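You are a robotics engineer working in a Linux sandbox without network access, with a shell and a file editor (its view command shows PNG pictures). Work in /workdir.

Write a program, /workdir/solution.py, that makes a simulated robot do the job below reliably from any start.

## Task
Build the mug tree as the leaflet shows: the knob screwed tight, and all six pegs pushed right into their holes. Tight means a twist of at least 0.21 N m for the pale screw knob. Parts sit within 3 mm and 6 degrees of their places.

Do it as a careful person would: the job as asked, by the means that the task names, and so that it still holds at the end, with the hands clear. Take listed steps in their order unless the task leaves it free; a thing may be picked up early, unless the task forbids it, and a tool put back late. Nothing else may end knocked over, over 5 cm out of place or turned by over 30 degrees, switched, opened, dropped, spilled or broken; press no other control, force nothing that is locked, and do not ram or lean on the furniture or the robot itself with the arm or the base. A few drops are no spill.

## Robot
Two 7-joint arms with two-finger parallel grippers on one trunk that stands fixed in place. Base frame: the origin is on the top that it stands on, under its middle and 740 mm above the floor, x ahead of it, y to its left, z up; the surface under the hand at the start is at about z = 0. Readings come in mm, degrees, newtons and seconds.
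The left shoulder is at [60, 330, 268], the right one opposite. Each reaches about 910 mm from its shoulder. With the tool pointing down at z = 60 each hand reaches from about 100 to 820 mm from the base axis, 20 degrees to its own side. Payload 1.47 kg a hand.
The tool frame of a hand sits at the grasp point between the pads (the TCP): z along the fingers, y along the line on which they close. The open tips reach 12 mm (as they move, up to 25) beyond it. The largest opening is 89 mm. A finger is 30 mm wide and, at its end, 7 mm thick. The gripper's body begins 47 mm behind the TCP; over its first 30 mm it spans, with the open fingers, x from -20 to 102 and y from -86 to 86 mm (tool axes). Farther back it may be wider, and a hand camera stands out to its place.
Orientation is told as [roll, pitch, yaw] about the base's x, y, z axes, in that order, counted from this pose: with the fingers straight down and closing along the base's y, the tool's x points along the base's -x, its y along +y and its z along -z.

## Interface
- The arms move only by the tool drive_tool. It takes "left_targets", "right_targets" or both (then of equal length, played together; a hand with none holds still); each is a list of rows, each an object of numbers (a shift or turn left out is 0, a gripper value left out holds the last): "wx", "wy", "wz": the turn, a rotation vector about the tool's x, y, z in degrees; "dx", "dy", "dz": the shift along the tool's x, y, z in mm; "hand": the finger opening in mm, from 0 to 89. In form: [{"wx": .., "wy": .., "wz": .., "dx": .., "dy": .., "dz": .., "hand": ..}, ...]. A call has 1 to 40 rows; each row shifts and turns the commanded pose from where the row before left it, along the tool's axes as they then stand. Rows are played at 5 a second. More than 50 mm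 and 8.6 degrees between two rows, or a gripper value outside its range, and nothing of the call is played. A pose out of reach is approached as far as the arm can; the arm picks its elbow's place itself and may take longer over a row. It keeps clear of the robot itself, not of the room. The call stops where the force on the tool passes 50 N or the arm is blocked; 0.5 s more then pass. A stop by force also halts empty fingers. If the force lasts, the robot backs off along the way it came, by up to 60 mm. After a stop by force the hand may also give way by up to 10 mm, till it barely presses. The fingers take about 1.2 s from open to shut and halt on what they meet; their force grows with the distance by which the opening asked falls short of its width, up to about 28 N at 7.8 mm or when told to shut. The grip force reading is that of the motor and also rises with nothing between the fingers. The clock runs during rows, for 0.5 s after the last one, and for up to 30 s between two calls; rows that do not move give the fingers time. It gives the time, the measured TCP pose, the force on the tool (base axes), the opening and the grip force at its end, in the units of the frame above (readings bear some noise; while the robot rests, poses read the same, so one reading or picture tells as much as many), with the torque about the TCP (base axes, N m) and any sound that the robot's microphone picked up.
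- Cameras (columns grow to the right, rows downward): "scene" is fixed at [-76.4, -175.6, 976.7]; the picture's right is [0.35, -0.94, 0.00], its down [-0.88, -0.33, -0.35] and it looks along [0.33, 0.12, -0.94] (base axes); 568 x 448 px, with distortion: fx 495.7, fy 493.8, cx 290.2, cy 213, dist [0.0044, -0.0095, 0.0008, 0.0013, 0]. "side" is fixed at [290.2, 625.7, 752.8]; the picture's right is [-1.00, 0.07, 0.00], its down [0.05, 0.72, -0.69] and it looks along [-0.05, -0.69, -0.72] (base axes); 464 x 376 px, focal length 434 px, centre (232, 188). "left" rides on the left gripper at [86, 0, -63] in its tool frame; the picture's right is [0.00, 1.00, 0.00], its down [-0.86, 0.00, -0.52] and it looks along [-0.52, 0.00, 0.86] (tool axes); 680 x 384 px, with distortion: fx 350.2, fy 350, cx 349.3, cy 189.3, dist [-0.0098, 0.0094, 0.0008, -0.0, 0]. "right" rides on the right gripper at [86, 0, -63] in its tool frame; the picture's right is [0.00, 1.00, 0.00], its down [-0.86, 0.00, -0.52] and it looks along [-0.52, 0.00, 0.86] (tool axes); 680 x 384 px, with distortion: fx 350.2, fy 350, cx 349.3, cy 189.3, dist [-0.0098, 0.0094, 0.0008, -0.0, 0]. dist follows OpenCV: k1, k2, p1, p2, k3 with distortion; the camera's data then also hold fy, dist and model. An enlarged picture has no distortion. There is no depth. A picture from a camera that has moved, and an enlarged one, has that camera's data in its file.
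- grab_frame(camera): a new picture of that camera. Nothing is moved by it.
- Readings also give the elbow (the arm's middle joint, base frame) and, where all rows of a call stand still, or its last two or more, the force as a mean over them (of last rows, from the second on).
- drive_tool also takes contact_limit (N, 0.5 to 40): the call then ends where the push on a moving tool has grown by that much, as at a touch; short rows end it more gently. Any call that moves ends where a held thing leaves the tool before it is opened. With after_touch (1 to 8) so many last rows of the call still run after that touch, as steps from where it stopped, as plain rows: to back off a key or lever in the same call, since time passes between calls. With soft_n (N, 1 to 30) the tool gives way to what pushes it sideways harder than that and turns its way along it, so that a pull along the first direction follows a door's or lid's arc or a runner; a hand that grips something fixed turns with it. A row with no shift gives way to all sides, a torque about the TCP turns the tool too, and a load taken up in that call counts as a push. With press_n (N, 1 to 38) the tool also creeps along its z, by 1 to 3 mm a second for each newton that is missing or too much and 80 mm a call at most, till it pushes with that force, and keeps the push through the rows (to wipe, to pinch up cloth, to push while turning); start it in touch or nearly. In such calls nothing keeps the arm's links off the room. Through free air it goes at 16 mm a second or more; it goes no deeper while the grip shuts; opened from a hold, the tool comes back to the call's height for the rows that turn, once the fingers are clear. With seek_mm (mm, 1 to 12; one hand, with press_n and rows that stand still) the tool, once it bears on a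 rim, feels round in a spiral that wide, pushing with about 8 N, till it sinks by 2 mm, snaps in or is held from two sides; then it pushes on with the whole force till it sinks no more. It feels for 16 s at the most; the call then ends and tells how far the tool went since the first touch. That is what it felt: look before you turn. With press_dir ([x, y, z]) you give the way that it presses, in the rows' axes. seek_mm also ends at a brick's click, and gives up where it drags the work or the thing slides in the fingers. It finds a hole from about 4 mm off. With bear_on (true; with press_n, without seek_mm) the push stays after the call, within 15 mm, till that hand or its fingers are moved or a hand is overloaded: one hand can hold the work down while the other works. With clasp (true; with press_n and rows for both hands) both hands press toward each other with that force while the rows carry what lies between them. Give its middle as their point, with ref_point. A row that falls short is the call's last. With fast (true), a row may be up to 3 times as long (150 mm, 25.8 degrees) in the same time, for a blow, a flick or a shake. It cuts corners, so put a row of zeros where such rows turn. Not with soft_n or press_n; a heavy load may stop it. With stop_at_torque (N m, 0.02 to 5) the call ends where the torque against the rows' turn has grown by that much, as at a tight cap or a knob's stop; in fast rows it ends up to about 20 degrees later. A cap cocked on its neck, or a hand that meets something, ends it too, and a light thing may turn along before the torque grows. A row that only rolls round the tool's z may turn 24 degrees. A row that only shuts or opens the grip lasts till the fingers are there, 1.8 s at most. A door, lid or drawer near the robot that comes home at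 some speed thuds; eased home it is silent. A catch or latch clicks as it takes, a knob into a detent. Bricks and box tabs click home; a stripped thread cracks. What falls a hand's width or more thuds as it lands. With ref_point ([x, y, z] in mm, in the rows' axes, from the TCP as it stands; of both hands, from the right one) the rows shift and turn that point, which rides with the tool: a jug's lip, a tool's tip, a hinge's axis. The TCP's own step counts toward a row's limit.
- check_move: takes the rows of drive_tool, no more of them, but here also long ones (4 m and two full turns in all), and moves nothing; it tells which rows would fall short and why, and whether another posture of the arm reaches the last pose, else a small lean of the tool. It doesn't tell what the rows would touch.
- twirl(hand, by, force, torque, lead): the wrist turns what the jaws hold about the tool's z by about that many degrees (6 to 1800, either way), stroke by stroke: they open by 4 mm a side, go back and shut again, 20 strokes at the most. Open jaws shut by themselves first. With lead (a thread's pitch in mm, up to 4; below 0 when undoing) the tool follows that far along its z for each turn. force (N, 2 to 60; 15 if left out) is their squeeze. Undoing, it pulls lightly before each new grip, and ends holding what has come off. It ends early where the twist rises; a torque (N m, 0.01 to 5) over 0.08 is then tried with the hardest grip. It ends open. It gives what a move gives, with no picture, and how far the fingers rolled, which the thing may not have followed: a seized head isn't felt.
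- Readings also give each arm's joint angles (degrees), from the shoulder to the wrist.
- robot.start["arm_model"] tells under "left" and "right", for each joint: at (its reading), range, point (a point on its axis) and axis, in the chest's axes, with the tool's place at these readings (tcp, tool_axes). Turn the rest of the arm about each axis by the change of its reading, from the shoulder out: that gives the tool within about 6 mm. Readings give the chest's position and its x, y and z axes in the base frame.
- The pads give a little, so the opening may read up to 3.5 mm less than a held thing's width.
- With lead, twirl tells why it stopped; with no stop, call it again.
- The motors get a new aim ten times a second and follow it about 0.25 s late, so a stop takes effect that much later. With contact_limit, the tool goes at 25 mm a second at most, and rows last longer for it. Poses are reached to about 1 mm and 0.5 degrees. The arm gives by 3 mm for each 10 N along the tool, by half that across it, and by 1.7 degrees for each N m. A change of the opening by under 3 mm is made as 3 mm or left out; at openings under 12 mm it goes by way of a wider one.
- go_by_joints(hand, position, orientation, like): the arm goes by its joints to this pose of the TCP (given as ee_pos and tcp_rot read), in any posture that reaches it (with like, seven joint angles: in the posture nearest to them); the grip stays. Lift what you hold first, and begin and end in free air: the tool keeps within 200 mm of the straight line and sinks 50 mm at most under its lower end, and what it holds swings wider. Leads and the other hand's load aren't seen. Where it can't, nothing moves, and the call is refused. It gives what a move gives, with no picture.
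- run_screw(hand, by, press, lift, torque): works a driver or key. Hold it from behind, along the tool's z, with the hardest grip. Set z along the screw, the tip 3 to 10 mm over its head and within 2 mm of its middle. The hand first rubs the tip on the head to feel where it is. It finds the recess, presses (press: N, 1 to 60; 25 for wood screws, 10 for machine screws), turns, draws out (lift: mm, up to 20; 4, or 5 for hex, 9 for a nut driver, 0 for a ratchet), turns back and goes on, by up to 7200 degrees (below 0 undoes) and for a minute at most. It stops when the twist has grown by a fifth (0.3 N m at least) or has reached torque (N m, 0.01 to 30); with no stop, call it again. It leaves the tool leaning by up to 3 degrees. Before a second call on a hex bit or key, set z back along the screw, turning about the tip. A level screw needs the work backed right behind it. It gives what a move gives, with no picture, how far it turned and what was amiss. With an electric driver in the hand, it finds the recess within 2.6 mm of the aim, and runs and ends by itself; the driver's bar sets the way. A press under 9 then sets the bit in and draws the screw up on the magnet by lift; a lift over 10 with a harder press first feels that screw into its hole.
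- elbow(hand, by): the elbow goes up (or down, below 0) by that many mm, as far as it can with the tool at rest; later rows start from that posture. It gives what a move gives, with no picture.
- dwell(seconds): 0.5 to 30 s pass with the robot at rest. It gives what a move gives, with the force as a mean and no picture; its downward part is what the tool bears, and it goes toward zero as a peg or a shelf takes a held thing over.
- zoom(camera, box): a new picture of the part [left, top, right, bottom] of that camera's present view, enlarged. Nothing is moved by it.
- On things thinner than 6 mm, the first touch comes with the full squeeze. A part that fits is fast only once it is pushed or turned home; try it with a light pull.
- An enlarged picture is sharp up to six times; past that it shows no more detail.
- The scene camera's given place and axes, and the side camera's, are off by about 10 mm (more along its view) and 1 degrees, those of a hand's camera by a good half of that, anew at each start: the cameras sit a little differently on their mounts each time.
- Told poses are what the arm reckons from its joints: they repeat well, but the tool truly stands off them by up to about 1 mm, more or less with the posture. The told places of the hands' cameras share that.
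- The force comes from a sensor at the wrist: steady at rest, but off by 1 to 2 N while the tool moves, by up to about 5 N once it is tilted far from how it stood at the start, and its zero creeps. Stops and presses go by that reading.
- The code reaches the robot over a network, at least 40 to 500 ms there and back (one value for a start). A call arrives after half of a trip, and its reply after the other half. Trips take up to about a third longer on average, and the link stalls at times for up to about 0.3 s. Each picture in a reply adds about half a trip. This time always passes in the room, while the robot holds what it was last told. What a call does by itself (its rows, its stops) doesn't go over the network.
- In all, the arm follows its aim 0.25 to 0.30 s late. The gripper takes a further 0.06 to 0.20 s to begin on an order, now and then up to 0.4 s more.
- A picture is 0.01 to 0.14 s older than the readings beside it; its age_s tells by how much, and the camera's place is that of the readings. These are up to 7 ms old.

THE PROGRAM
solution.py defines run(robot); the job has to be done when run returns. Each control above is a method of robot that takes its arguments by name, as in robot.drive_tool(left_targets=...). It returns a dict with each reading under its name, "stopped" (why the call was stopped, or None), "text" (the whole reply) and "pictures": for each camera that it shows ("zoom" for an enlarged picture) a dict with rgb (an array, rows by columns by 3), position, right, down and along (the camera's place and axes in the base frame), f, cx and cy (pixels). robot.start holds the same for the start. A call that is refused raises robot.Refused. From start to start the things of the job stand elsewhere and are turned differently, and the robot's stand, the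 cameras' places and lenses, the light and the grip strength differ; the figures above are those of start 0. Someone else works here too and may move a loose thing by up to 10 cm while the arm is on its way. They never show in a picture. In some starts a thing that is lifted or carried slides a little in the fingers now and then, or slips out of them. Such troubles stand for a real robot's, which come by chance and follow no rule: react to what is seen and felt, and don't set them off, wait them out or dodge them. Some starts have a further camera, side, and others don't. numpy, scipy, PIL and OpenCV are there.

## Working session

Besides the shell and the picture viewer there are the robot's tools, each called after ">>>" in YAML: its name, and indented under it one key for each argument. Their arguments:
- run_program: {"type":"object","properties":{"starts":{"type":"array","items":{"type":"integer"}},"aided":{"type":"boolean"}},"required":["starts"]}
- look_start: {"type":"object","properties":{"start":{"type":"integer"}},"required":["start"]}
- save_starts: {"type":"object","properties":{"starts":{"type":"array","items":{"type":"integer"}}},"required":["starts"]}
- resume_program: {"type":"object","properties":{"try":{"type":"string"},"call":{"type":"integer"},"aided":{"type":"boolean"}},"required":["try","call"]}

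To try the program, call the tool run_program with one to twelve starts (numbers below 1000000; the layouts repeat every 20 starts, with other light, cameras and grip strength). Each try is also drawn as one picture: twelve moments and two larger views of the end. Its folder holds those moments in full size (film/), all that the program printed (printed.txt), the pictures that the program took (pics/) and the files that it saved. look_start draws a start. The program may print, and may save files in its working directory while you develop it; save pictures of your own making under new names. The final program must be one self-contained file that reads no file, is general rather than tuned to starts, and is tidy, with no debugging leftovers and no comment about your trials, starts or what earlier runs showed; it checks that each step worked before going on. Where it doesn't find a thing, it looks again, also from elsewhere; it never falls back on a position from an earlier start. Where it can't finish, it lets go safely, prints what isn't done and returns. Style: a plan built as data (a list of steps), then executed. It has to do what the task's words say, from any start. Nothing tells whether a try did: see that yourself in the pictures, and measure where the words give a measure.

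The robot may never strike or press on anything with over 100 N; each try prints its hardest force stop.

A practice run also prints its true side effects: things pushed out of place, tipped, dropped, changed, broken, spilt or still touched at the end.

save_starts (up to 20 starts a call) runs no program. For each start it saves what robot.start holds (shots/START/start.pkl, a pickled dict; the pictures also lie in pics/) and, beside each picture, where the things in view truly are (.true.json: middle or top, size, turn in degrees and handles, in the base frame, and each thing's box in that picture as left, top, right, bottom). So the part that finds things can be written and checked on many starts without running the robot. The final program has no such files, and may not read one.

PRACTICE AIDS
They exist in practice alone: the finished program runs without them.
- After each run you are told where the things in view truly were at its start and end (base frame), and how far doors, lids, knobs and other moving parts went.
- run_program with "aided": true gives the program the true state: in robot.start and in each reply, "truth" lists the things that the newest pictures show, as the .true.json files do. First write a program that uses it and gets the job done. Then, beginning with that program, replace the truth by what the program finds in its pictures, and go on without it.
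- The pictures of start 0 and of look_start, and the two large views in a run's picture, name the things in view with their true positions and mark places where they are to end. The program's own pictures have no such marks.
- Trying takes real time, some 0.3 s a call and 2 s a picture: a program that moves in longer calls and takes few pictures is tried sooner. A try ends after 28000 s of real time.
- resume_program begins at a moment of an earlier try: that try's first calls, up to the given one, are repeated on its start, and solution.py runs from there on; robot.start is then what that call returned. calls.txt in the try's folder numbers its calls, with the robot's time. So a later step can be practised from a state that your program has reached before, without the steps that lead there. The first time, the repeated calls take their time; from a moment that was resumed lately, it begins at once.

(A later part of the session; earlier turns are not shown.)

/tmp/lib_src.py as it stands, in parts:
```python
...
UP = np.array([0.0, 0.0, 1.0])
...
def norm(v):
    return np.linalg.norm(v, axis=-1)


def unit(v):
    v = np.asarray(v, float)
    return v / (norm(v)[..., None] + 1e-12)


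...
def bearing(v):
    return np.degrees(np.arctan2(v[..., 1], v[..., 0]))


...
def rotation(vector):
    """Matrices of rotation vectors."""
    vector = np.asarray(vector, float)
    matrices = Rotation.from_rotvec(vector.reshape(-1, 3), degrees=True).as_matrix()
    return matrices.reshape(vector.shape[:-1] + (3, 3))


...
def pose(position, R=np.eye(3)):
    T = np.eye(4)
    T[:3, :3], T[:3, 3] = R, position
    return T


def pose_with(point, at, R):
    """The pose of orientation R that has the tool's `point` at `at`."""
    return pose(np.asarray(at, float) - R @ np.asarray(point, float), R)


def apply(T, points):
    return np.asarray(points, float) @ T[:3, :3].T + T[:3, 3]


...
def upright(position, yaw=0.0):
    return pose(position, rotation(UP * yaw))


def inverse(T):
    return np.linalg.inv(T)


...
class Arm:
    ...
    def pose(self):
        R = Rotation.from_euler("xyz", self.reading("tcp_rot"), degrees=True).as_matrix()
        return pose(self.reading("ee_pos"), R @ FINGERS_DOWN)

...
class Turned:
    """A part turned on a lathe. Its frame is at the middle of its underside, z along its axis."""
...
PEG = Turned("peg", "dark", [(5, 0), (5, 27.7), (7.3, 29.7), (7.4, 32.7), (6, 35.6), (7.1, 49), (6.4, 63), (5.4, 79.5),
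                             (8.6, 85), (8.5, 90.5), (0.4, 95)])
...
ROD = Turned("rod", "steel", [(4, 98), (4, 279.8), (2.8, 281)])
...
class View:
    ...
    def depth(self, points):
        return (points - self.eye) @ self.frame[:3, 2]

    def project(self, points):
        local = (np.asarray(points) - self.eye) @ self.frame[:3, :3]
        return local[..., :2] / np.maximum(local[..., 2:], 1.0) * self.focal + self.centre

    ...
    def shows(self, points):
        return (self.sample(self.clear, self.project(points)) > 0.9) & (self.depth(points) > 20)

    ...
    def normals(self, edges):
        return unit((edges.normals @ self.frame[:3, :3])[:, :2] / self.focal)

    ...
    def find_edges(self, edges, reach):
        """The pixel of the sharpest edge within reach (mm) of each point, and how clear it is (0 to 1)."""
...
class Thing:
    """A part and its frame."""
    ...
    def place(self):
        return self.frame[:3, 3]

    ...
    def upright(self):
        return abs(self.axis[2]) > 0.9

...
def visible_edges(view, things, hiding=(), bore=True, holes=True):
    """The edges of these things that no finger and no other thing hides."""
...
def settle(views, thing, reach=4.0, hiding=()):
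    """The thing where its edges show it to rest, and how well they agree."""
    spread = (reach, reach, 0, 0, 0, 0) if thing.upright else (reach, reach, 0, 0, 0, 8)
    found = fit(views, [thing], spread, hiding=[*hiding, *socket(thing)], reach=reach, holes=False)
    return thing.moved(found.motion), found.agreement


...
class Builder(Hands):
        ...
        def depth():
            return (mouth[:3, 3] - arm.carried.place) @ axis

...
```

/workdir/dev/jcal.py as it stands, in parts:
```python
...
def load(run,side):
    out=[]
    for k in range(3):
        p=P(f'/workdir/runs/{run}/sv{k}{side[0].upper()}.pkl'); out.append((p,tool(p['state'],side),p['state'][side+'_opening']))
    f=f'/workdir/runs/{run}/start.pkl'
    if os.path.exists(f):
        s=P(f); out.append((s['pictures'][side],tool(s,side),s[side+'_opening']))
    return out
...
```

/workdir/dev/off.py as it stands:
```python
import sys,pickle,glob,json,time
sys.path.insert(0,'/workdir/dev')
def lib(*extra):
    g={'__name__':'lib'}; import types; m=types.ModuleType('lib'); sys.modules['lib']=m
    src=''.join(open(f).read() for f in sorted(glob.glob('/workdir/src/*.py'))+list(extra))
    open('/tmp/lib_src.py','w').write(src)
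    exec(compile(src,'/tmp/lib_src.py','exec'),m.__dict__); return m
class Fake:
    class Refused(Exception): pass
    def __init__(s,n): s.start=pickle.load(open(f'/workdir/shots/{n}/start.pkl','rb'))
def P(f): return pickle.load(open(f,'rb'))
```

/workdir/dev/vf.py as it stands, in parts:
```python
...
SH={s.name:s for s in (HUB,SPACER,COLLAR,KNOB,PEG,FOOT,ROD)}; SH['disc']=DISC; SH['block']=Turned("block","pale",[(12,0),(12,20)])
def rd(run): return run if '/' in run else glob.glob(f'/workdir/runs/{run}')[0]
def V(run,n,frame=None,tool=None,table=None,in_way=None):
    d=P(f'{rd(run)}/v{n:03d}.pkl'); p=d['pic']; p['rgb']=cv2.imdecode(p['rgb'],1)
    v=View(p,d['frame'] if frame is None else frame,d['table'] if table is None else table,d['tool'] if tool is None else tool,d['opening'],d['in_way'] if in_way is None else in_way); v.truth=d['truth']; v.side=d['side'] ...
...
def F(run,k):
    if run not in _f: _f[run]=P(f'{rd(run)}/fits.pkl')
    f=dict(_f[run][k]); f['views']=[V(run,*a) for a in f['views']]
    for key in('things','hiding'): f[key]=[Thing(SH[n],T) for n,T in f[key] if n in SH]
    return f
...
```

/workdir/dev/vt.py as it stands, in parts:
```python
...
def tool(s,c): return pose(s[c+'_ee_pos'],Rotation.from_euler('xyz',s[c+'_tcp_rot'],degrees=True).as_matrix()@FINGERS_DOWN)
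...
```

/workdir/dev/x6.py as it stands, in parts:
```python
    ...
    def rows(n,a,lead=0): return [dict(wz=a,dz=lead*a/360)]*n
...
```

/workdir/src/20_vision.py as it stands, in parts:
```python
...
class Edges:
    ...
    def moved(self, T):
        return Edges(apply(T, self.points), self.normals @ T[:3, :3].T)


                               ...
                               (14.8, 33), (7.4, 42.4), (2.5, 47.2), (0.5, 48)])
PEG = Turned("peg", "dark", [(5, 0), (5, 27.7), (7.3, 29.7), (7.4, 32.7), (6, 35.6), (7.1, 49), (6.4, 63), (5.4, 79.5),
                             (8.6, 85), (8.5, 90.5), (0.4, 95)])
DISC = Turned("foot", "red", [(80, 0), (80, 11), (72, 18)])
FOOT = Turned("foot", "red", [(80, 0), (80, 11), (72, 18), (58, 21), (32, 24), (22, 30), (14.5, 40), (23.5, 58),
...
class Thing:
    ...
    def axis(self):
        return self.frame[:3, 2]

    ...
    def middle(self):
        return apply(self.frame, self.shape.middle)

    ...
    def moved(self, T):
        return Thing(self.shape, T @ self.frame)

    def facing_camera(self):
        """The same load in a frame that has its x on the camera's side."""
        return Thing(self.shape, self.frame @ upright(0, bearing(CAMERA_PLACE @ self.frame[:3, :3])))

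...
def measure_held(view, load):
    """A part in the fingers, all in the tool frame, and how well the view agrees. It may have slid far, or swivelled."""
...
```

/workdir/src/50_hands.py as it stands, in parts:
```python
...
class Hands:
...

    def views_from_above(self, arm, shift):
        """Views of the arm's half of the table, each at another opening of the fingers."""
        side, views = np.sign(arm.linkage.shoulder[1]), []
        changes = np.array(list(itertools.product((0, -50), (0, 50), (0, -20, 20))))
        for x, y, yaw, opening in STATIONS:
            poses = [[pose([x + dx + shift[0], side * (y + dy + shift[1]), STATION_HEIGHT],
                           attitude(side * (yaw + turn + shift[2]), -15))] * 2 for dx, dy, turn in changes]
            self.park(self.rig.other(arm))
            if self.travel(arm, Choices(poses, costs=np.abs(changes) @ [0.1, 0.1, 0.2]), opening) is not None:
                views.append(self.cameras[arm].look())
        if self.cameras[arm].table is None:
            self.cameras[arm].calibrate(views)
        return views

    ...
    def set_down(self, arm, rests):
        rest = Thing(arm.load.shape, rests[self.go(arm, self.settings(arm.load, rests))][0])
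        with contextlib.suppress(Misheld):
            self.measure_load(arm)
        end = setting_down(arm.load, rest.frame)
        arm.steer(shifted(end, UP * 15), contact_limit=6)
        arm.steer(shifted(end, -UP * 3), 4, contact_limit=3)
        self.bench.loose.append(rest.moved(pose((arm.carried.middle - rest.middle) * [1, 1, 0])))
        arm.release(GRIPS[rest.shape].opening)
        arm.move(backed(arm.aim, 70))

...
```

View /workdir/dev/m.png

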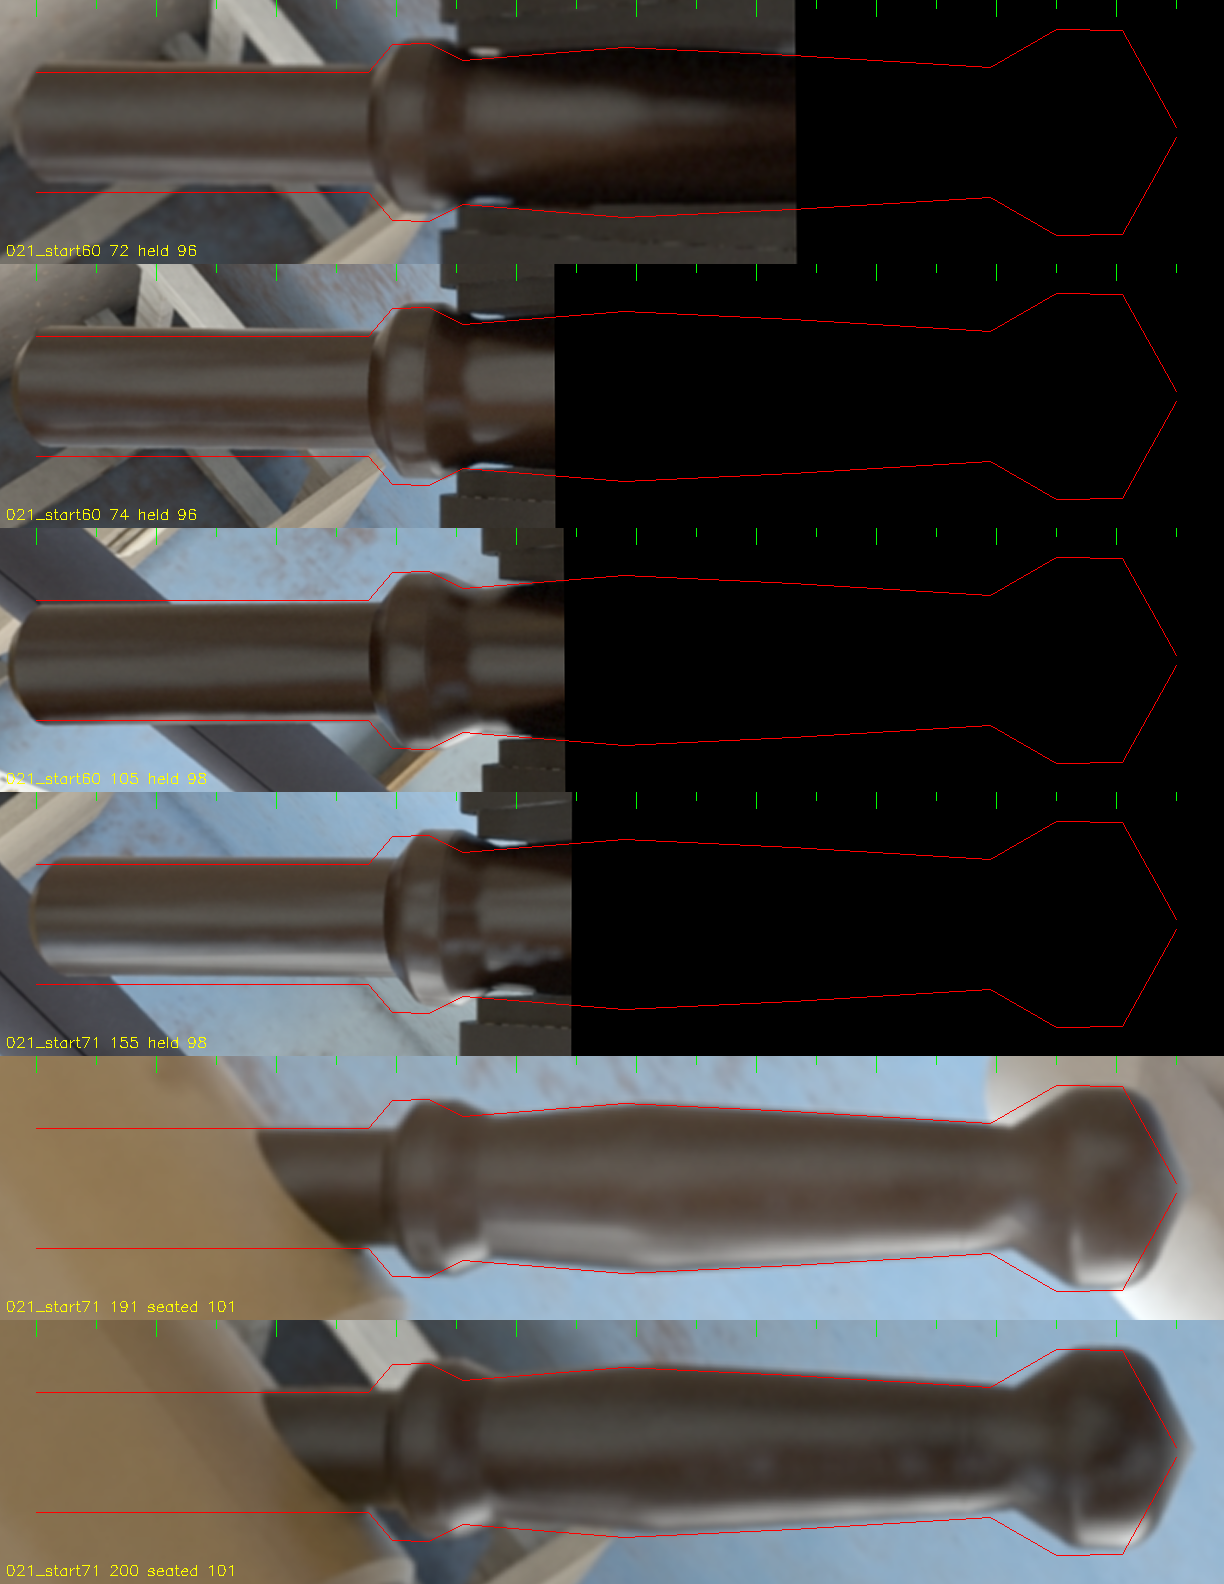

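```bash
cd /workdir; cat > dev/t34.py <<'EOF'
import sys,pickle; sys.path.insert(0,'/workdir/dev')
from vf import *
from scipy.optimize import least_squares
A=pickle.load(open('/tmp/pegviews.pkl','rb'))
prof=np.array([(4.3,0),(4.85,.6),(4.85,30),(5.8,30.05),(7.1,31.5),(7.2,34.5),(6,37),(7,51),(5,81),(8.3,86.5),(8.3,91),(0.4,95)])
VS=[(V(r,n),k,T) for r,n,k,T in A]; off=np.zeros((len(VS),5)); n=len(prof)
prior=prof.copy(); sig=np.ones((n,2))*[.5,1.5]; sig[0,1]=sig[-1,1]=sig[-1,0]=.01
def frame(T,o): return T@pose(PEG.middle)@pose(o[:3],rotation([o[3],o[4],0]))@pose(-PEG.middle)
for it,win in enumerate((1.5,1.0,.8,.6,.6,.5)):
    sh=Turned('peg','dark',prof); rows=[]; rhs=[]; W=[]; stats=[]
    for j,(v,kind,T0) in enumerate(VS):
        T=frame(T0,off[j]); th=Thing(sh,T); e=visible_edges(v,[th]); loc=apply(inverse(T),e.points)
        keep=loc[:,2]>({'stand':22,'seated':29,'held':-1}[kind]); e=e[keep]; loc=loc[keep]
        pix,cl=v.find_edges(e,win); nm=v.normals(e); px=v.depth(e.points)/v.focal[0]; miss=np.sum((pix-v.project(e.points))*nm,1)*px
        q=np.c_[norm(loc[:,:2]),loc[:,2]]; a,b=prof[:-1],prof[1:]; t=np.clip(np.einsum('nkj,kj->nk',q[:,None]-a,b-a)/np.sum((b-a)**2,1),0,1); k=np.argmin(norm(q[:,None]-a-t[...,None]*(b-a)),1); t=t[np.arange(len(k)),k]
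        N=e.normals@T[:3,:3]; way=unit(loc*[1,1,0]); J=np.zeros((len(k),2*n+5*len(VS)+1)); ii=np.arange(len(k))
        for kk,w in((k,1-t),(k+1,t)): J[ii,2*kk]+=w*np.sum(N*way,1); J[ii,2*kk+1]+=w*N[:,2]
        c=2*n+5*j; J[:,c:c+3]=N; J[:,c+3:c+5]=np.radians(np.cross(loc-PEG.middle,N)[:,:2]); J[:,-1]=px*float(os.environ.get('B',0))
        noise=.08+.35*px; w=.25*cl/(1+(miss/(noise+win/8))**2)**2/noise**2; rows.append(J); rhs.append(miss); W.append(w)
    J=np.concatenate(rows); y=np.concatenate(rhs); w=np.concatenate(W)
    s=np.r_[sig.ravel(),np.concatenate([[.6,.6,.6]+[{'stand':.3,'held':.6,'seated':1.}[k]]*2 for _,k,_ in VS]),1]; cur=np.r_[(prof-prior).ravel(),off.ravel(),0]
    d=np.linalg.solve(J.T@(w[:,None]*J)+np.diag(s**-2.),J.T@(w*y)-cur/s**2); prof=prof+d[:2*n].reshape(n,2); off+=d[2*n:-1].reshape(-1,5); prof[3,1]=max(prof[3,1],prof[2,1]+.05)
    print(it,'rms',np.sqrt((w*y**2).sum()/w.sum()).round(3),'bias px',d[-1].round(2))
print([tuple(p) for p in prof.round(2).tolist()])
for kind in('stand','held','seated'):
    o=[]
    for (v,k,T),f in zip(VS,off):
        if k==kind: sight=unit(apply(T,PEG.middle)-v.eye); o.append([(T[:3,:3]@f[:3])@sight,f[2]])
    print(kind,'along sight / axial: mean',np.mean(o,0),'sd',np.std(o,0))
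EOF
python3 dev/t34.py; B=1 python3 dev/t34.py
```

```text
0 rms 0.239 bias px 0.0
1 rms 0.139 bias px 0.0
2 rms 0.11 bias px 0.0
3 rms 0.098 bias px 0.0
4 rms 0.096 bias px 0.0
5 rms 0.092 bias px 0.0
[(3.22, 0.0), (4.85, 2.1), (4.86, 30.0), (5.91, 30.55), (6.97, 31.49), (7.2, 34.38), (5.77, 37.45), (6.86, 51.1), (5.13, 80.52), (8.21, 86.25), (8.06, 90.77), (0.4, 95.0)]
stand along sight / axial: mean [ 0.19 -0.08] sd [0.18 0.2 ]
held along sight / axial: mean [-0.06  0.01] sd [0.22 0.24]
seated along sight / axial: mean [-0.29  0.32] sd [0.26 0.26]
0 rms 0.239 bias px -0.55
1 rms 0.176 bias px -0.48
2 rms 0.163 bias px -0.44
3 rms 0.153 bias px -0.42
4 rms 0.148 bias px -0.43
5 rms 0.146 bias px -0.41
[(3.49, 0.0), (4.95, 1.71), (4.98, 30.0), (5.97, 30.18), (7.22, 31.48), (7.54, 34.25), (5.98, 37.2), (7.09, 50.94), (5.32, 80.23), (8.4, 86.28), (8.29, 91.09), (0.4, 95.0)]
stand along sight / axial: mean [0.05 0.03] sd [0.17 0.18]
held along sight / axial: mean [0.03 0.06] sd [0.17 0.19]
seated along sight / axial: mean [-0.13  0.13] sd [0.26 0.31]
```

```bash
cd /workdir; cat > /tmp/e2.py <<'EOF'
import sys; sys.path.insert(0,'dev'); from ed import *
cut('src/20_vision.py','PEG = Turned(','DISC = Turned','''PEG = Turned("peg", "dark", [(3.4, 0), (4.87, 1.8), (4.87, 30), (7, 31.4), (7.2, 34.4), (5.8, 37.4), (6.9, 51.1),
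                             (5.15, 80.5), (8.2, 86.3), (8.1, 90.8), (0.4, 95)])
''')
EOF
python3 /tmp/e2.py; sed -n '/^PEG = /,/^DISC/p' src/20_vision.py; cat > dev/t35.py <<'EOF'
import sys,re; sys.path.insert(0,'/workdir/dev')
from vf import *
def sw(T): return np.degrees(np.arctan2(-T[0,2],-T[2,2]))
for run in sys.argv[1:]:
    print('####',run); log=open(f'{rd(run)}/log.txt').read().split('\n'); fits=P(f'{rd(run)}/fits.pkl'); load=None
    for i,l in enumerate(log):
        m=re.search(r'fit#(\d+)',l)
        if not m or fits[int(m[1])]['things'][0][0]!='peg': continue
        f=F(run,int(m[1])); v=f['views'][0]; old=f['things'][0].moved(f['motion']); c=[t for t in v.truth if 'dark' in t['name']]
        if not c: continue
        if 'confirm' in l:
            th=f['things'][0] if 'inspect' in l else th; th,ag=settle([v],th,9 if 'inspect' in l else 4,[h for h in f['hiding'] if h.shape.name!='block'])
            tr=min(c,key=lambda t:norm(t['centre']-th.middle)); e=(th.middle-tr['centre'])@v.tool[:3,:3]
            if 'inspect' in l: e0=e
            else: load=th.moved(inverse(v.tool)); load=load.moved(pose([0,-load.middle[1],0])); load=load.facing_camera(); s0=sw(load.frame); cnt=0; print('GRASP',l[:7],'lean %.0f'%s0,'inspect err',e0.round(1),'confirm err',e.round(1),'ag %.2f'%ag)
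        elif 'measure_held' in l and load is not None:
            cnt+=1; load,ag=measure_held(v,load); tool=P(f'{rd(run)}/v{v.n:03d}.pkl')['tool']; W=load.moved(tool); tr=min(c,key=lambda t:norm(t['centre']-W.middle))
            e=load.middle-apply(inverse(tool),tr['centre']); side=np.cross([0,1,0],load.axis); d=old.place-load.place
            if cnt<=4: print(f'   v{v.n} swivel {sw(load.frame)-s0:5.1f} err side {e@side:5.1f} axial {e@load.axis:5.1f} y {e[1]:4.1f} ag {ag:.2f} tilt {np.degrees(np.arccos(W.axis[2])):.1f}/{tr["tilt"]} | old-new tip side {d@side:5.1f} axial {d@load.axis:5.1f} swivel {sw(old.frame)-sw(load.frame):5.1f}')
EOF
python3 dev/t35.py 021_start60 021_start71 > /tmp/a.txt & python3 dev/t35.py 021_start73 020_start44 > /tmp/b.txt; wait; cat /tmp/a.txt /tmp/b.txt | cut -c1-150
```

```text
PEG = Turned("peg", "dark", [(3.4, 0), (4.87, 1.8), (4.87, 30), (7, 31.4), (7.2, 34.4), (5.8, 37.4), (6.9, 51.1),
                             (5.15, 80.5), (8.2, 86.3), (8.1, 90.8), (0.4, 95)])
DISC = Turned("foot", "red", [(80, 0), (80, 11), (72, 18)])
#### 021_start60
GRASP  424.9  lean -0 inspect err [ 0.8 -0.4  0.5] confirm err [0.4 0.1 0.5] ag 1.00
   v45 swivel  -0.3 err side   0.0 axial   0.1 y -0.3 ag 0.98 tilt 49.9/50 | old-new tip side   1.4 axial  -0.2 swivel   1.0
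   v47 swivel  -0.2 err side   0.2 axial   0.1 y -0.2 ag 0.98 tilt 50.3/50 | old-new tip side   1.5 axial  -0.5 swivel   1.0
GRASP  481.7  lean 0 inspect err [0.1 0.1 0.5] confirm err [-0.5  0.2  0.5] ag 0.99
   v54 swivel  -0.1 err side   0.3 axial  -0.1 y -0.2 ag 0.98 tilt 50.1/50 | old-new tip side   1.5 axial  -0.4 swivel   0.8
   v56 swivel  -0.3 err side  -0.6 axial   0.7 y -0.6 ag 0.98 tilt 49.9/50 | old-new tip side   1.7 axial  -0.7 swivel   1.0
GRASP  541.0  lean -0 inspect err [-0.1 -0.5  0.5] confirm err [-0.4 -0.3  0.5] ag 1.00
   v63 swivel  -0.2 err side  -0.3 axial  -0.2 y -0.3 ag 0.98 tilt 50.1/50 | old-new tip side   1.6 axial  -0.5 swivel   1.0
   v65 swivel  -0.2 err side  -0.0 axial   0.6 y  0.2 ag 0.98 tilt 49.8/50 | old-new tip side   1.7 axial  -0.8 swivel   1.1
GRASP  591.8  lean 38 inspect err [ 0.6 -0.   0.1] confirm err [0.1 0.1 0.6] ag 1.00
   v72 swivel  -0.3 err side   0.4 axial  -0.6 y  0.5 ag 0.97 tilt 50.1/49 | old-new tip side   1.9 axial   0.5 swivel   3.0
   v74 swivel  -1.0 err side  -0.8 axial  -0.4 y  0.5 ag 0.98 tilt 49.9/49 | old-new tip side   0.8 axial   0.9 swivel   4.3
   v76 swivel  -0.8 err side  -0.6 axial   0.3 y -0.1 ag 0.96 tilt 49.6/49 | old-new tip side   1.7 axial   0.8 swivel   2.9
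   v78 swivel  -1.6 err side  -1.9 axial   0.9 y  0.1 ag 0.98 tilt 50.3/50 | old-new tip side   0.1 axial   0.9 swivel   6.0
GRASP  709.7  lean 38 inspect err [-0.1 -0.2  0.7] confirm err [-0.2 -0.2  0.8] ag 1.00
   v103 swivel  -0.4 err side  -1.4 axial   0.0 y -0.3 ag 0.94 tilt 49.9/50 | old-new tip side   1.4 axial   0.9 swivel   2.6
   v105 swivel  -1.7 err side  -2.8 axial   0.5 y -0.1 ag 0.94 tilt 51.1/50 | old-new tip side   0.2 axial   0.9 swivel   5.8
   v107 swivel  -0.2 err side  -2.1 axial   0.6 y -0.7 ag 0.92 tilt 51.6/51 | old-new tip side   0.9 axial   0.8 swivel   4.5
   v109 swivel  -1.5 err side  -3.6 axial   0.6 y -0.3 ag 0.94 tilt 52.1/51 | old-new tip side   0.3 axial   0.8 swivel   6.9
GRASP  865.8  lean 38 inspect err [ 0.6 -0.5  0.2] confirm err [ 0.1 -0.1  0.6] ag 1.00
   v146 swivel   1.0 err side   1.6 axial   0.0 y -0.1 ag 0.95 tilt 49.9/50 | old-new tip side   1.2 axial   0.7 swivel   4.0
   v148 swivel  -0.4 err side   0.8 axial  -0.1 y  0.2 ag 0.92 tilt 52.1/52 | old-new tip side   0.8 axial   0.9 swivel   5.0
   v150 swivel  -0.7 err side   0.3 axial   0.1 y  0.3 ag 0.98 tilt 51.8/51 | old-new tip side   0.4 axial   0.8 swivel   5.4
   v152 swivel  -1.1 err side  -0.6 axial  -0.3 y -0.0 ag 0.93 tilt 51.7/51 | old-new tip side   1.3 axial   0.5 swivel   5.7
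GRASP 1079.3  lean 48 inspect err [-0.2  0.4  0.1] confirm err [-0.8  0.3 -0.4] ag 0.99
   v202 swivel  -1.1 err side   0.1 axial   0.3 y  0.8 ag 0.97 tilt 50.8/51 | old-new tip side   1.1 axial   1.4 swivel  -2.1
   v204 swivel  -4.4 err side  -1.0 axial  -0.5 y -0.5 ag 0.95 tilt 50.7/51 | old-new tip side  -1.4 axial   2.0 swivel   1.8
#### 021_start71
GRASP  403.0  lean 0 inspect err [-0.5  0.7  0.5] confirm err [-0.7  0.5  0.5] ag 1.00
   v45 swivel  -0.4 err side   0.2 axial   0.6 y  0.1 ag 0.98 tilt 50.1/50 | old-new tip side   1.7 axial  -0.7 swivel   1.1
   v47 swivel  -0.2 err side  -0.6 axial   1.1 y -0.5 ag 0.98 tilt 49.6/50 | old-new tip side   1.8 axial  -1.0 swivel   1.2
GRASP  451.4  lean -0 inspect err [-0.9 -0.   0.5] confirm err [-0.3  0.3  0.5] ag 0.99
   v54 swivel  -0.4 err side   0.0 axial  -0.1 y -0.0 ag 0.98 tilt 50.2/50 | old-new tip side   1.6 axial  -0.7 swivel   0.7
   v56 swivel  -0.4 err side  -0.4 axial   1.0 y  0.6 ag 0.96 tilt 49.8/50 | old-new tip side   1.7 axial  -0.8 swivel   1.0
   v58 swivel  -1.6 err side  -0.2 axial   0.9 y  0.4 ag 0.96 tilt 49.9/49 | old-new tip side   1.5 axial  -0.7 swivel   1.6
   v60 swivel  -1.4 err side  -0.8 axial   1.0 y  0.0 ag 0.96 tilt 49.8/49 | old-new tip side   1.7 axial  -1.0 swivel   1.3
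GRASP  532.6  lean 0 inspect err [-0.5 -0.5  0.5] confirm err [-0.9 -0.4  0.5] ag 0.99
   v79 swivel  -1.5 err side   0.2 axial  -1.2 y  0.3 ag 0.97 tilt 49.6/49 | old-new tip side   1.2 axial  -0.3 swivel   1.3
   v81 swivel  -0.8 err side   0.7 axial   0.2 y  0.6 ag 0.98 tilt 49.6/50 | old-new tip side   1.3 axial  -0.3 swivel   0.9
GRASP  585.9  lean 0 inspect err [ 0.4 -0.1  0.5] confirm err [ 0.1 -0.   0.5] ag 0.99
   v88 swivel  -0.4 err side  -0.1 axial  -0.4 y  0.6 ag 0.98 tilt 50.0/50 | old-new tip side   1.6 axial  -0.5 swivel   1.0
   v90 swivel  -0.4 err side  -0.2 axial   0.7 y  0.8 ag 0.98 tilt 49.6/49 | old-new tip side   1.7 axial  -0.8 swivel   1.1
GRASP  641.5  lean 38 inspect err [-0.2 -0.   0.8] confirm err [-0.2 -0.1  0.8] ag 1.00
   v97 swivel  -0.3 err side   1.3 axial  -0.2 y  0.1 ag 0.98 tilt 49.9/50 | old-new tip side  -0.2 axial   0.8 swivel   7.3
   v99 swivel  -0.8 err side  -0.5 axial  -0.2 y  0.5 ag 0.98 tilt 50.0/50 | old-new tip side   1.4 axial   0.6 swivel   5.0
   v101 swivel  -0.9 err side   1.0 axial   0.5 y  0.5 ag 0.98 tilt 50.0/49 | old-new tip side   2.4 axial   0.1 swivel   3.4
   v103 swivel  -1.4 err side   0.3 axial  -0.1 y  0.7 ag 0.98 tilt 50.1/50 | old-new tip side  -0.2 axial   0.8 swivel   6.3
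GRASP  859.0  lean 38 inspect err [-0.7  0.2  1.1] confirm err [-0.5  0.4  1. ] ag 1.00
   v153 swivel   2.2 err side   1.6 axial  -0.4 y  0.6 ag 0.97 tilt 48.7/49 | old-new tip side   3.0 axial   0.6 swivel   1.4
   v155 swivel   0.4 err side   0.7 axial   0.6 y  0.6 ag 0.98 tilt 51.3/51 | old-new tip side   1.2 axial   0.8 swivel   3.7
   v157 swivel   0.0 err side   1.2 axial   0.2 y  0.0 ag 0.98 tilt 51.5/52 | old-new tip side   2.0 axial   0.5 swivel   2.2
   v159 swivel  -0.9 err side  -0.1 axial   1.0 y  0.4 ag 0.96 tilt 50.8/51 | old-new tip side   2.0 axial   0.3 swivel   3.8
GRASP 1018.6  lean 48 inspect err [ 0.1 -0.4  0.4] confirm err [-0.5 -0.4 -0.2] ag 0.99
   v187 swivel  -1.2 err side   1.9 axial   0.6 y  0.6 ag 0.95 tilt 49.1/49 | old-new tip side   3.6 axial   0.2 swivel  -6.2
   v189 swivel  -3.7 err side  -0.4 axial   0.6 y  0.0 ag 0.97 tilt 49.4/50 | old-new tip side  -0.6 axial   1.5 swivel   3.2
GRASP 1074.5  lean 48 inspect err [ 0.6 -0.3  0.8] confirm err [-0.3  0.2 -0. ] ag 1.00
   v196 swivel  -3.2 err side  -0.4 axial   0.9 y  0.1 ag 0.91 tilt 50.9/51 | old-new tip side  -1.1 axial   1.8 swivel   2.2
   v198 swivel  -6.0 err side  -2.6 axial   0.5 y  0.9 ag 0.97 tilt 50.6/50 | old-new tip side  -0.9 axial   1.5 swivel   5.4
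#### 021_start73
GRASP  379.2  lean -0 inspect err [-0.8 -0.1  0.5] confirm err [-0.7  0.   0.5] ag 0.99
   v40 swivel  -1.1 err side  -0.1 axial  -0.5 y -0.8 ag 0.97 tilt 50.1/51 | old-new tip side   1.2 axial  -0.1 swivel   2.0
   v42 swivel  -0.4 err side  -0.4 axial   0.3 y -0.5 ag 0.98 tilt 49.8/50 | old-new tip side   1.8 axial  -0.8 swivel   1.2
   v44 swivel   1.1 err side   2.1 axial  -1.5 y  0.8 ag 0.97 tilt 49.5/49 | old-new tip side   2.1 axial  -1.0 swivel   1.0
   v46 swivel   1.0 err side   1.2 axial  -0.4 y  0.2 ag 0.98 tilt 49.6/49 | old-new tip side   2.8 axial  -1.9 swivel   1.3
GRASP  479.4  lean 0 inspect err [-0.2  0.6  0.5] confirm err [-0.4  0.7  0.5] ag 0.97
   v65 swivel  -0.0 err side   0.7 axial  -0.5 y -0.9 ag 0.98 tilt 50.5/51 | old-new tip side   1.6 axial  -0.4 swivel   1.1
   v67 swivel  -0.3 err side   0.0 axial   0.3 y -0.4 ag 0.98 tilt 50.5/51 | old-new tip side   2.0 axial  -0.9 swivel   1.1
GRASP  541.5  lean 0 inspect err [ 0.8 -0.6  0.5] confirm err [-1.2 -0.3  0.5] ag 0.95
   v74 swivel  -0.1 err side   0.7 axial  -0.5 y -0.2 ag 0.98 tilt 50.4/51 | old-new tip side   1.8 axial  -0.6 swivel   1.0
   v76 swivel   0.0 err side   0.2 axial  -0.4 y -0.0 ag 0.98 tilt 50.4/51 | old-new tip side   2.0 axial  -0.9 swivel   1.0
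GRASP  582.3  lean -0 inspect err [-0.8  0.2  0.5] confirm err [-1.2  0.7  0.5] ag 0.97
   v81 swivel  -0.4 err side   0.9 axial  -0.1 y -0.4 ag 0.98 tilt 49.9/50 | old-new tip side   1.9 axial  -0.9 swivel   1.1
   v83 swivel  -0.4 err side  -0.5 axial   0.2 y -0.3 ag 0.98 tilt 50.2/50 | old-new tip side   2.0 axial  -1.1 swivel   1.2
GRASP  644.4  lean -0 inspect err [-1.3 -0.9  0.5] confirm err [-0.4 -0.7  0.5] ag 0.99
   v90 swivel  -0.0 err side   1.0 axial  -0.5 y  0.1 ag 0.98 tilt 49.9/49 | old-new tip side   0.4 axial   0.9 swivel   1.7
   v92 swivel  -0.2 err side   2.0 axial  -1.0 y -0.2 ag 0.98 tilt 50.0/49 | old-new tip side   0.9 axial   0.5 swivel   1.0
   v94 swivel  -0.1 err side   1.4 axial  -0.3 y  0.5 ag 0.98 tilt 49.4/49 | old-new tip side   1.4 axial  -0.1 swivel   0.8
GRASP  715.0  lean -0 inspect err [ 0.4 -0.1  0.5] confirm err [-1.3 -0.3  0.5] ag 0.97
   v101 swivel  -0.1 err side   1.5 axial  -0.8 y -0.8 ag 0.98 tilt 50.2/50 | old-new tip side   1.5 axial  -0.2 swivel   0.9
   v103 swivel  -0.0 err side   0.7 axial  -0.3 y -0.2 ag 0.98 tilt 50.2/50 | old-new tip side   1.7 axial  -0.5 swivel   1.0
#### 020_start44
GRASP  431.2  lean 0 inspect err [0.3 0.4 0.5] confirm err [-0.8  0.3  0.5] ag 1.00
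GRASP  491.8  lean -0 inspect err [-0.2 -0.1  0.5] confirm err [-0.3  0.2  0.5] ag 1.00
GRASP  557.3  lean -0 inspect err [-0.1 -0.   0.5] confirm err [ 0.  -0.   0.5] ag 1.00
GRASP  644.5  lean 0 inspect err [-0.6 -0.2  0.5] confirm err [-0.4  0.2  0.5] ag 1.00
GRASP  703.1  lean -0 inspect err [ 0.3 -0.6  0.5] confirm err [ 1.1 -0.6  0.5] ag 0.97
GRASP  855.5  lean 0 inspect err [ 0.3 -0.6  0.5] confirm err [-0.3 -0.6  0.5] ag 1.00
```

```bash
cd /workdir; cat > dev/t36.py <<'EOF'
# profile calibration of stack parts from views with truth: python3 dev/t36.py shape
import sys,pickle,re; sys.path.insert(0,'/workdir/dev')
from vf import *
name=sys.argv[1]; S0=SH[name]; RUNS=('021_start60','021_start71','021_start73','020_start44','021_start67')
KEY={'hub':'hub','spacer':'spacer','collar':'collar','knob':'knob','foot':'foot'}
def scene(v):
    out=[]; foot=[t for t in v.truth if 'foot' in t['name']]
    for t in v.truth:
        nm=t['name'].split()[-1]; c=np.array(t['centre'])
        if nm in KEY and t['tilt']==0:
            sh=SH[nm]; z=0 if nm=='foot' else c[2]-sh.height/2; out.append(Thing(sh,upright([*c[:2],z],t['yaw'])))
            if nm=='foot': out.append(Thing(ROD,upright([*c[:2],0])))
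        elif nm=='peg' and foot and t['tilt']>40 and c[2]>100:
            out.append(Thing(PEG,pose_with(PEG.middle,c,rotation(UP*bearing(c-foot[0]['centre']))@rotation([0,t['tilt'],0]))))
    return out
VS=[]
for run in RUNS:
    for l in open(f'{rd(run)}/log.txt'):
        m=re.search(r' PIC (\d+) \w+ (\S+)',l)
        if not m or 'views_from' in m[2] or (run.endswith('67') and int(m[1])>43): continue
        kind=m[2].split('>')[-2]
        if kind=='measure_load' and 'fit_peg' in m[2]: continue
        v=V(run,int(m[1])); sc=scene(v)
        for t in sc:
            if t.shape is S0 and norm(t.middle-v.eye)<(260 if name!='foot' else 400) and (v.shows(t.middle) or norm(t.middle-v.tool[:3,3])<40):
                VS.append((v,kind+('*' if t.place[2]>5 and norm(t.middle-v.tool[:3,3])<30 else ''),t.frame,[u for u in sc if u is not t]))
rng=np.random.default_rng(0); kinds=sorted({k for _,k,_,_ in VS}); VS=[x for k in kinds for x in [y for y in VS if y[1]==k][::max(1,sum(y[1]==k for y in VS)//14)]]
prof=np.array(eval(sys.argv[2]),float) if len(sys.argv)>2 else S0.profile.copy(); n=len(prof); off=np.zeros((len(VS),5)); prior=prof.copy(); sig=np.ones((n,2))*[.5,1.]; sig[0,1]=sig[-1,1]=.01
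def frame(T,o): return T@pose(S0.middle)@pose(o[:3],rotation([o[3],o[4],0]))@pose(-S0.middle)
def report(tag):
    for kind in kinds:
        o=[[(T[:3,:3]@f[:3])@unit(apply(T,S0.middle)-v.eye),f[2]] for (v,k,T,_),f in zip(VS,off) if k==kind]
        print('  ',tag,kind,len(o),'along sight / axial: mean',np.mean(o,0),'sd',np.std(o,0))
for it,win in enumerate((2,1.2,.8,1.2,1.0,.8,.6,.6)):
    sh=Turned(name,S0.colour,prof); rows=[]; rhs=[]; W=[]
    for j,(v,kind,T0,oth) in enumerate(VS):
        T=frame(T0,off[j]); th=Thing(sh,T); e=visible_edges(v,[th],oth,bore=False,holes=False); loc=apply(inverse(T),e.points)
        if len(loc)<10: continue
        pix,cl=v.find_edges(e,win); nm=v.normals(e); px=v.depth(e.points)/v.focal[0]; miss=np.sum((pix-v.project(e.points))*nm,1)*px
        q=np.c_[norm(loc[:,:2]),loc[:,2]]; a,b=prof[:-1],prof[1:]; t=np.clip(np.einsum('nkj,kj->nk',q[:,None]-a,b-a)/np.sum((b-a)**2,1),0,1); k=np.argmin(norm(q[:,None]-a-t[...,None]*(b-a)),1); t=t[np.arange(len(k)),k]
        N=e.normals@T[:3,:3]; way=unit(loc*[1,1,0]); J=np.zeros((len(k),2*n+5*len(VS))); ii=np.arange(len(k))
        for kk,w in((k,1-t),(k+1,t)): J[ii,2*kk]+=w*np.sum(N*way,1); J[ii,2*kk+1]+=w*N[:,2]
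        c=2*n+5*j; J[:,c:c+3]=N; J[:,c+3:c+5]=np.radians(np.cross(loc-S0.middle,N)[:,:2])
        noise=.08+.35*px; w=.25*cl/(1+(miss/(noise+win/8))**2)**2/noise**2; rows.append(J); rhs.append(miss); W.append(w)
    J=np.concatenate(rows); y=np.concatenate(rhs); w=np.concatenate(W)
    s=np.r_[sig.ravel()*(1 if it>2 else 1e-3),np.tile([1.,1.,.7,.2,.2],len(VS))]; cur=np.r_[(prof-prior).ravel(),off.ravel()]
    d=np.linalg.solve(J.T@(w[:,None]*J)+np.diag(s**-2.),J.T@(w*y)-cur/s**2); prof=prof+d[:2*n].reshape(n,2); off+=d[2*n:].reshape(-1,5)
    if it in(2,7): print(name,it,'rms',np.sqrt((w*y**2).sum()/w.sum()).round(3),'sumw',int(w.sum())); report('old' if it==2 else 'new')
print([tuple(p) for p in prior.round(2).tolist()]); print([tuple(p) for p in prof.round(2).tolist()])
EOF
(python3 dev/t36.py hub; python3 dev/t36.py collar) > /tmp/a.txt 2>&1 & (python3 dev/t36.py spacer; python3 dev/t36.py knob) > /tmp/b.txt 2>&1; wait; cat /tmp/a.txt /tmp/b.txt
```

```text
bash: line 346: 10552 Killed                     python3 dev/t36.py hub
collar 2 rms 0.14 sumw 22852
   old fit_peg 12 along sight / axial: mean [-0.32  0.13] sd [0.39 0.17]
   old measure_load 8 along sight / axial: mean [-0.37  0.55] sd [0.32 0.13]
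   old measure_load* 11 along sight / axial: mean [-0.91  0.78] sd [0.31 0.44]
   old over_knob 14 along sight / axial: mean [-0.17  0.18] sd [0.3  0.25]
   old sight_hole 16 along sight / axial: mean [-0.46  0.18] sd [0.48 0.17]
   old stack 5 along sight / axial: mean [-0.96  1.04] sd [0.35 0.16]
   old take 13 along sight / axial: mean [-0.28  0.58] sd [0.5  0.37]
   old thread 2 along sight / axial: mean [-0.9   1.02] sd [0.14 0.1 ]
   old thread* 2 along sight / axial: mean [-0.98  0.72] sd [0.1  0.18]
   old turn_tree 14 along sight / axial: mean [-0.25  0.03] sd [0.19 0.17]
collar 7 rms 0.11 sumw 26462
   new fit_peg 12 along sight / axial: mean [-0.23  0.04] sd [0.38 0.29]
   new measure_load 8 along sight / axial: mean [ 0.33 -0.09] sd [0.3  0.24]
   new measure_load* 11 along sight / axial: mean [ 0.12 -0.02] sd [0.26 0.42]
   new over_knob 14 along sight / axial: mean [ 0.27 -0.16] sd [0.32 0.26]
   new sight_hole 16 along sight / axial: mean [-0.17  0.02] sd [0.48 0.28]
   new stack 5 along sight / axial: mean [-0.5  0.6] sd [0.35 0.24]
   new take 13 along sight / axial: mean [0.45 0.02] sd [0.46 0.29]
   new thread 2 along sight / axial: mean [-0.3   0.48] sd [0.1  0.06]
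   new thread* 2 along sight / axial: mean [ 0.05 -0.1 ] sd [0.25 0.31]
   new turn_tree 14 along sight / axial: mean [-0.01 -0.17] sd [0.23 0.18]
[(13.5, 0.0), (18.3, 7.0), (18.3, 13.0), (13.5, 20.0)]
[(13.41, 0.0), (18.19, 6.58), (18.54, 12.99), (14.1, 20.0)]
spacer 2 rms 0.155 sumw 25133
   old fit_peg 17 along sight / axial: mean [-0.75  0.27] sd [0.58 0.21]
   old measure_load 18 along sight / axial: mean [-0.01  0.01] sd [0.14 0.09]
   old measure_load* 5 along sight / axial: mean [0.66 0.36] sd [0.38 0.32]
   old over_knob 21 along sight / axial: mean [-0.03  0.  ] sd [0.14 0.07]
   old sight_hole 17 along sight / axial: mean [-0.98  0.56] sd [0.57 0.28]
   old stack 10 along sight / axial: mean [0.14 0.24] sd [0.47 0.34]
   old take 11 along sight / axial: mean [0.62 0.07] sd [0.54 0.41]
   old thread 4 along sight / axial: mean [-0.11 -0.04] sd [0.14 0.07]
   old thread* 2 along sight / axial: mean [0.53 0.13] sd [0.36 0.08]
   old turn_tree 14 along sight / axial: mean [-0.13 -0.04] sd [0.13 0.06]
spacer 7 rms 0.11 sumw 34164
   new fit_peg 17 along sight / axial: mean [-0.17  0.01] sd [0.76 0.21]
   new measure_load 18 along sight / axial: mean [0.13 0.06] sd [0.15 0.09]
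   new measure_load* 5 along sight / axial: mean [0.7  0.28] sd [0.33 0.31]
   new over_knob 21 along sight / axial: mean [0.13 0.05] sd [0.15 0.08]
   new sight_hole 17 along sight / axial: mean [-0.87  0.47] sd [0.5  0.24]
   new stack 10 along sight / axial: mean [0.61 0.17] sd [0.63 0.42]
   new take 11 along sight / axial: mean [ 1.03 -0.09] sd [0.54 0.38]
   new thread 4 along sight / axial: mean [0.03 0.02] sd [0.14 0.07]
   new thread* 2 along sight / axial: mean [0.74 0.08] sd [0.27 0.25]
   new turn_tree 14 along sight / axial: mean [0.04 0.01] sd [0.12 0.07]
[(17.0, 0.0), (18.0, 2.0), (18.0, 5.0), (14.0, 9.0), (17.5, 20.0), (17.5, 32.0), (14.0, 43.0), (18.0, 47.0), (18.0, 50.0), (17.0, 52.0)]
[(16.77, 0.0), (18.52, 2.12), (17.89, 5.6), (13.92, 9.41), (17.72, 20.33), (17.76, 31.81), (13.77, 43.05), (17.73, 46.36), (18.59, 49.78), (16.94, 52.0)]
knob 2 rms 0.138 sumw 29986
   old fit_peg 10 along sight / axial: mean [-0.01 -0.01] sd [0.25 0.22]
   old measure_load* 4 along sight / axial: mean [-0.35  0.08] sd [0.49 0.19]
   old over_knob 15 along sight / axial: mean [-1.05  0.95] sd [0.32 0.28]
   old over_knob* 21 along sight / axial: mean [-0.2  0.2] sd [0.37 0.28]
   old sight_hole 14 along sight / axial: mean [-0.06  0.06] sd [0.4  0.19]
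   old take 12 along sight / axial: mean [-0.29  0.44] sd [0.63 0.36]
   old thread* 2 along sight / axial: mean [-0.69  0.63] sd [0.25 0.24]
   old turn_tree* 14 along sight / axial: mean [-0.71  0.27] sd [0.16 0.19]
knob 7 rms 0.107 sumw 35530
   new fit_peg 10 along sight / axial: mean [ 0.1  -0.03] sd [0.45 0.29]
   new measure_load* 4 along sight / axial: mean [ 0.54 -0.51] sd [0.46 0.23]
   new over_knob 15 along sight / axial: mean [-0.63  0.6 ] sd [0.27 0.29]
   new over_knob* 21 along sight / axial: mean [ 0.46 -0.24] sd [0.4  0.31]
   new sight_hole 14 along sight / axial: mean [-0.1   0.21] sd [0.29 0.15]
   new take 12 along sight / axial: mean [0.31 0.03] sd [0.52 0.46]
   new thread* 2 along sight / axial: mean [-0.1  0.3] sd [0.35 0.32]
   new turn_tree* 14 along sight / axial: mean [ 0.13 -0.3 ] sd [0.18 0.2 ]
[(11.7, 0.0), (13.1, 1.5), (13.0, 4.8), (8.5, 11.0), (12.1, 15.0), (15.7, 21.0), (15.7, 30.0), (14.8, 33.0), (7.4, 42.4), (2.5, 47.2), (0.5, 48.0)]
[(11.84, 0.0), (13.42, 1.57), (12.85, 4.76), (8.22, 10.8), (12.39, 15.83), (15.68, 21.05), (15.8, 30.16), (15.0, 33.08), (7.25, 42.7), (2.65, 47.4), (0.32, 48.0)]
```

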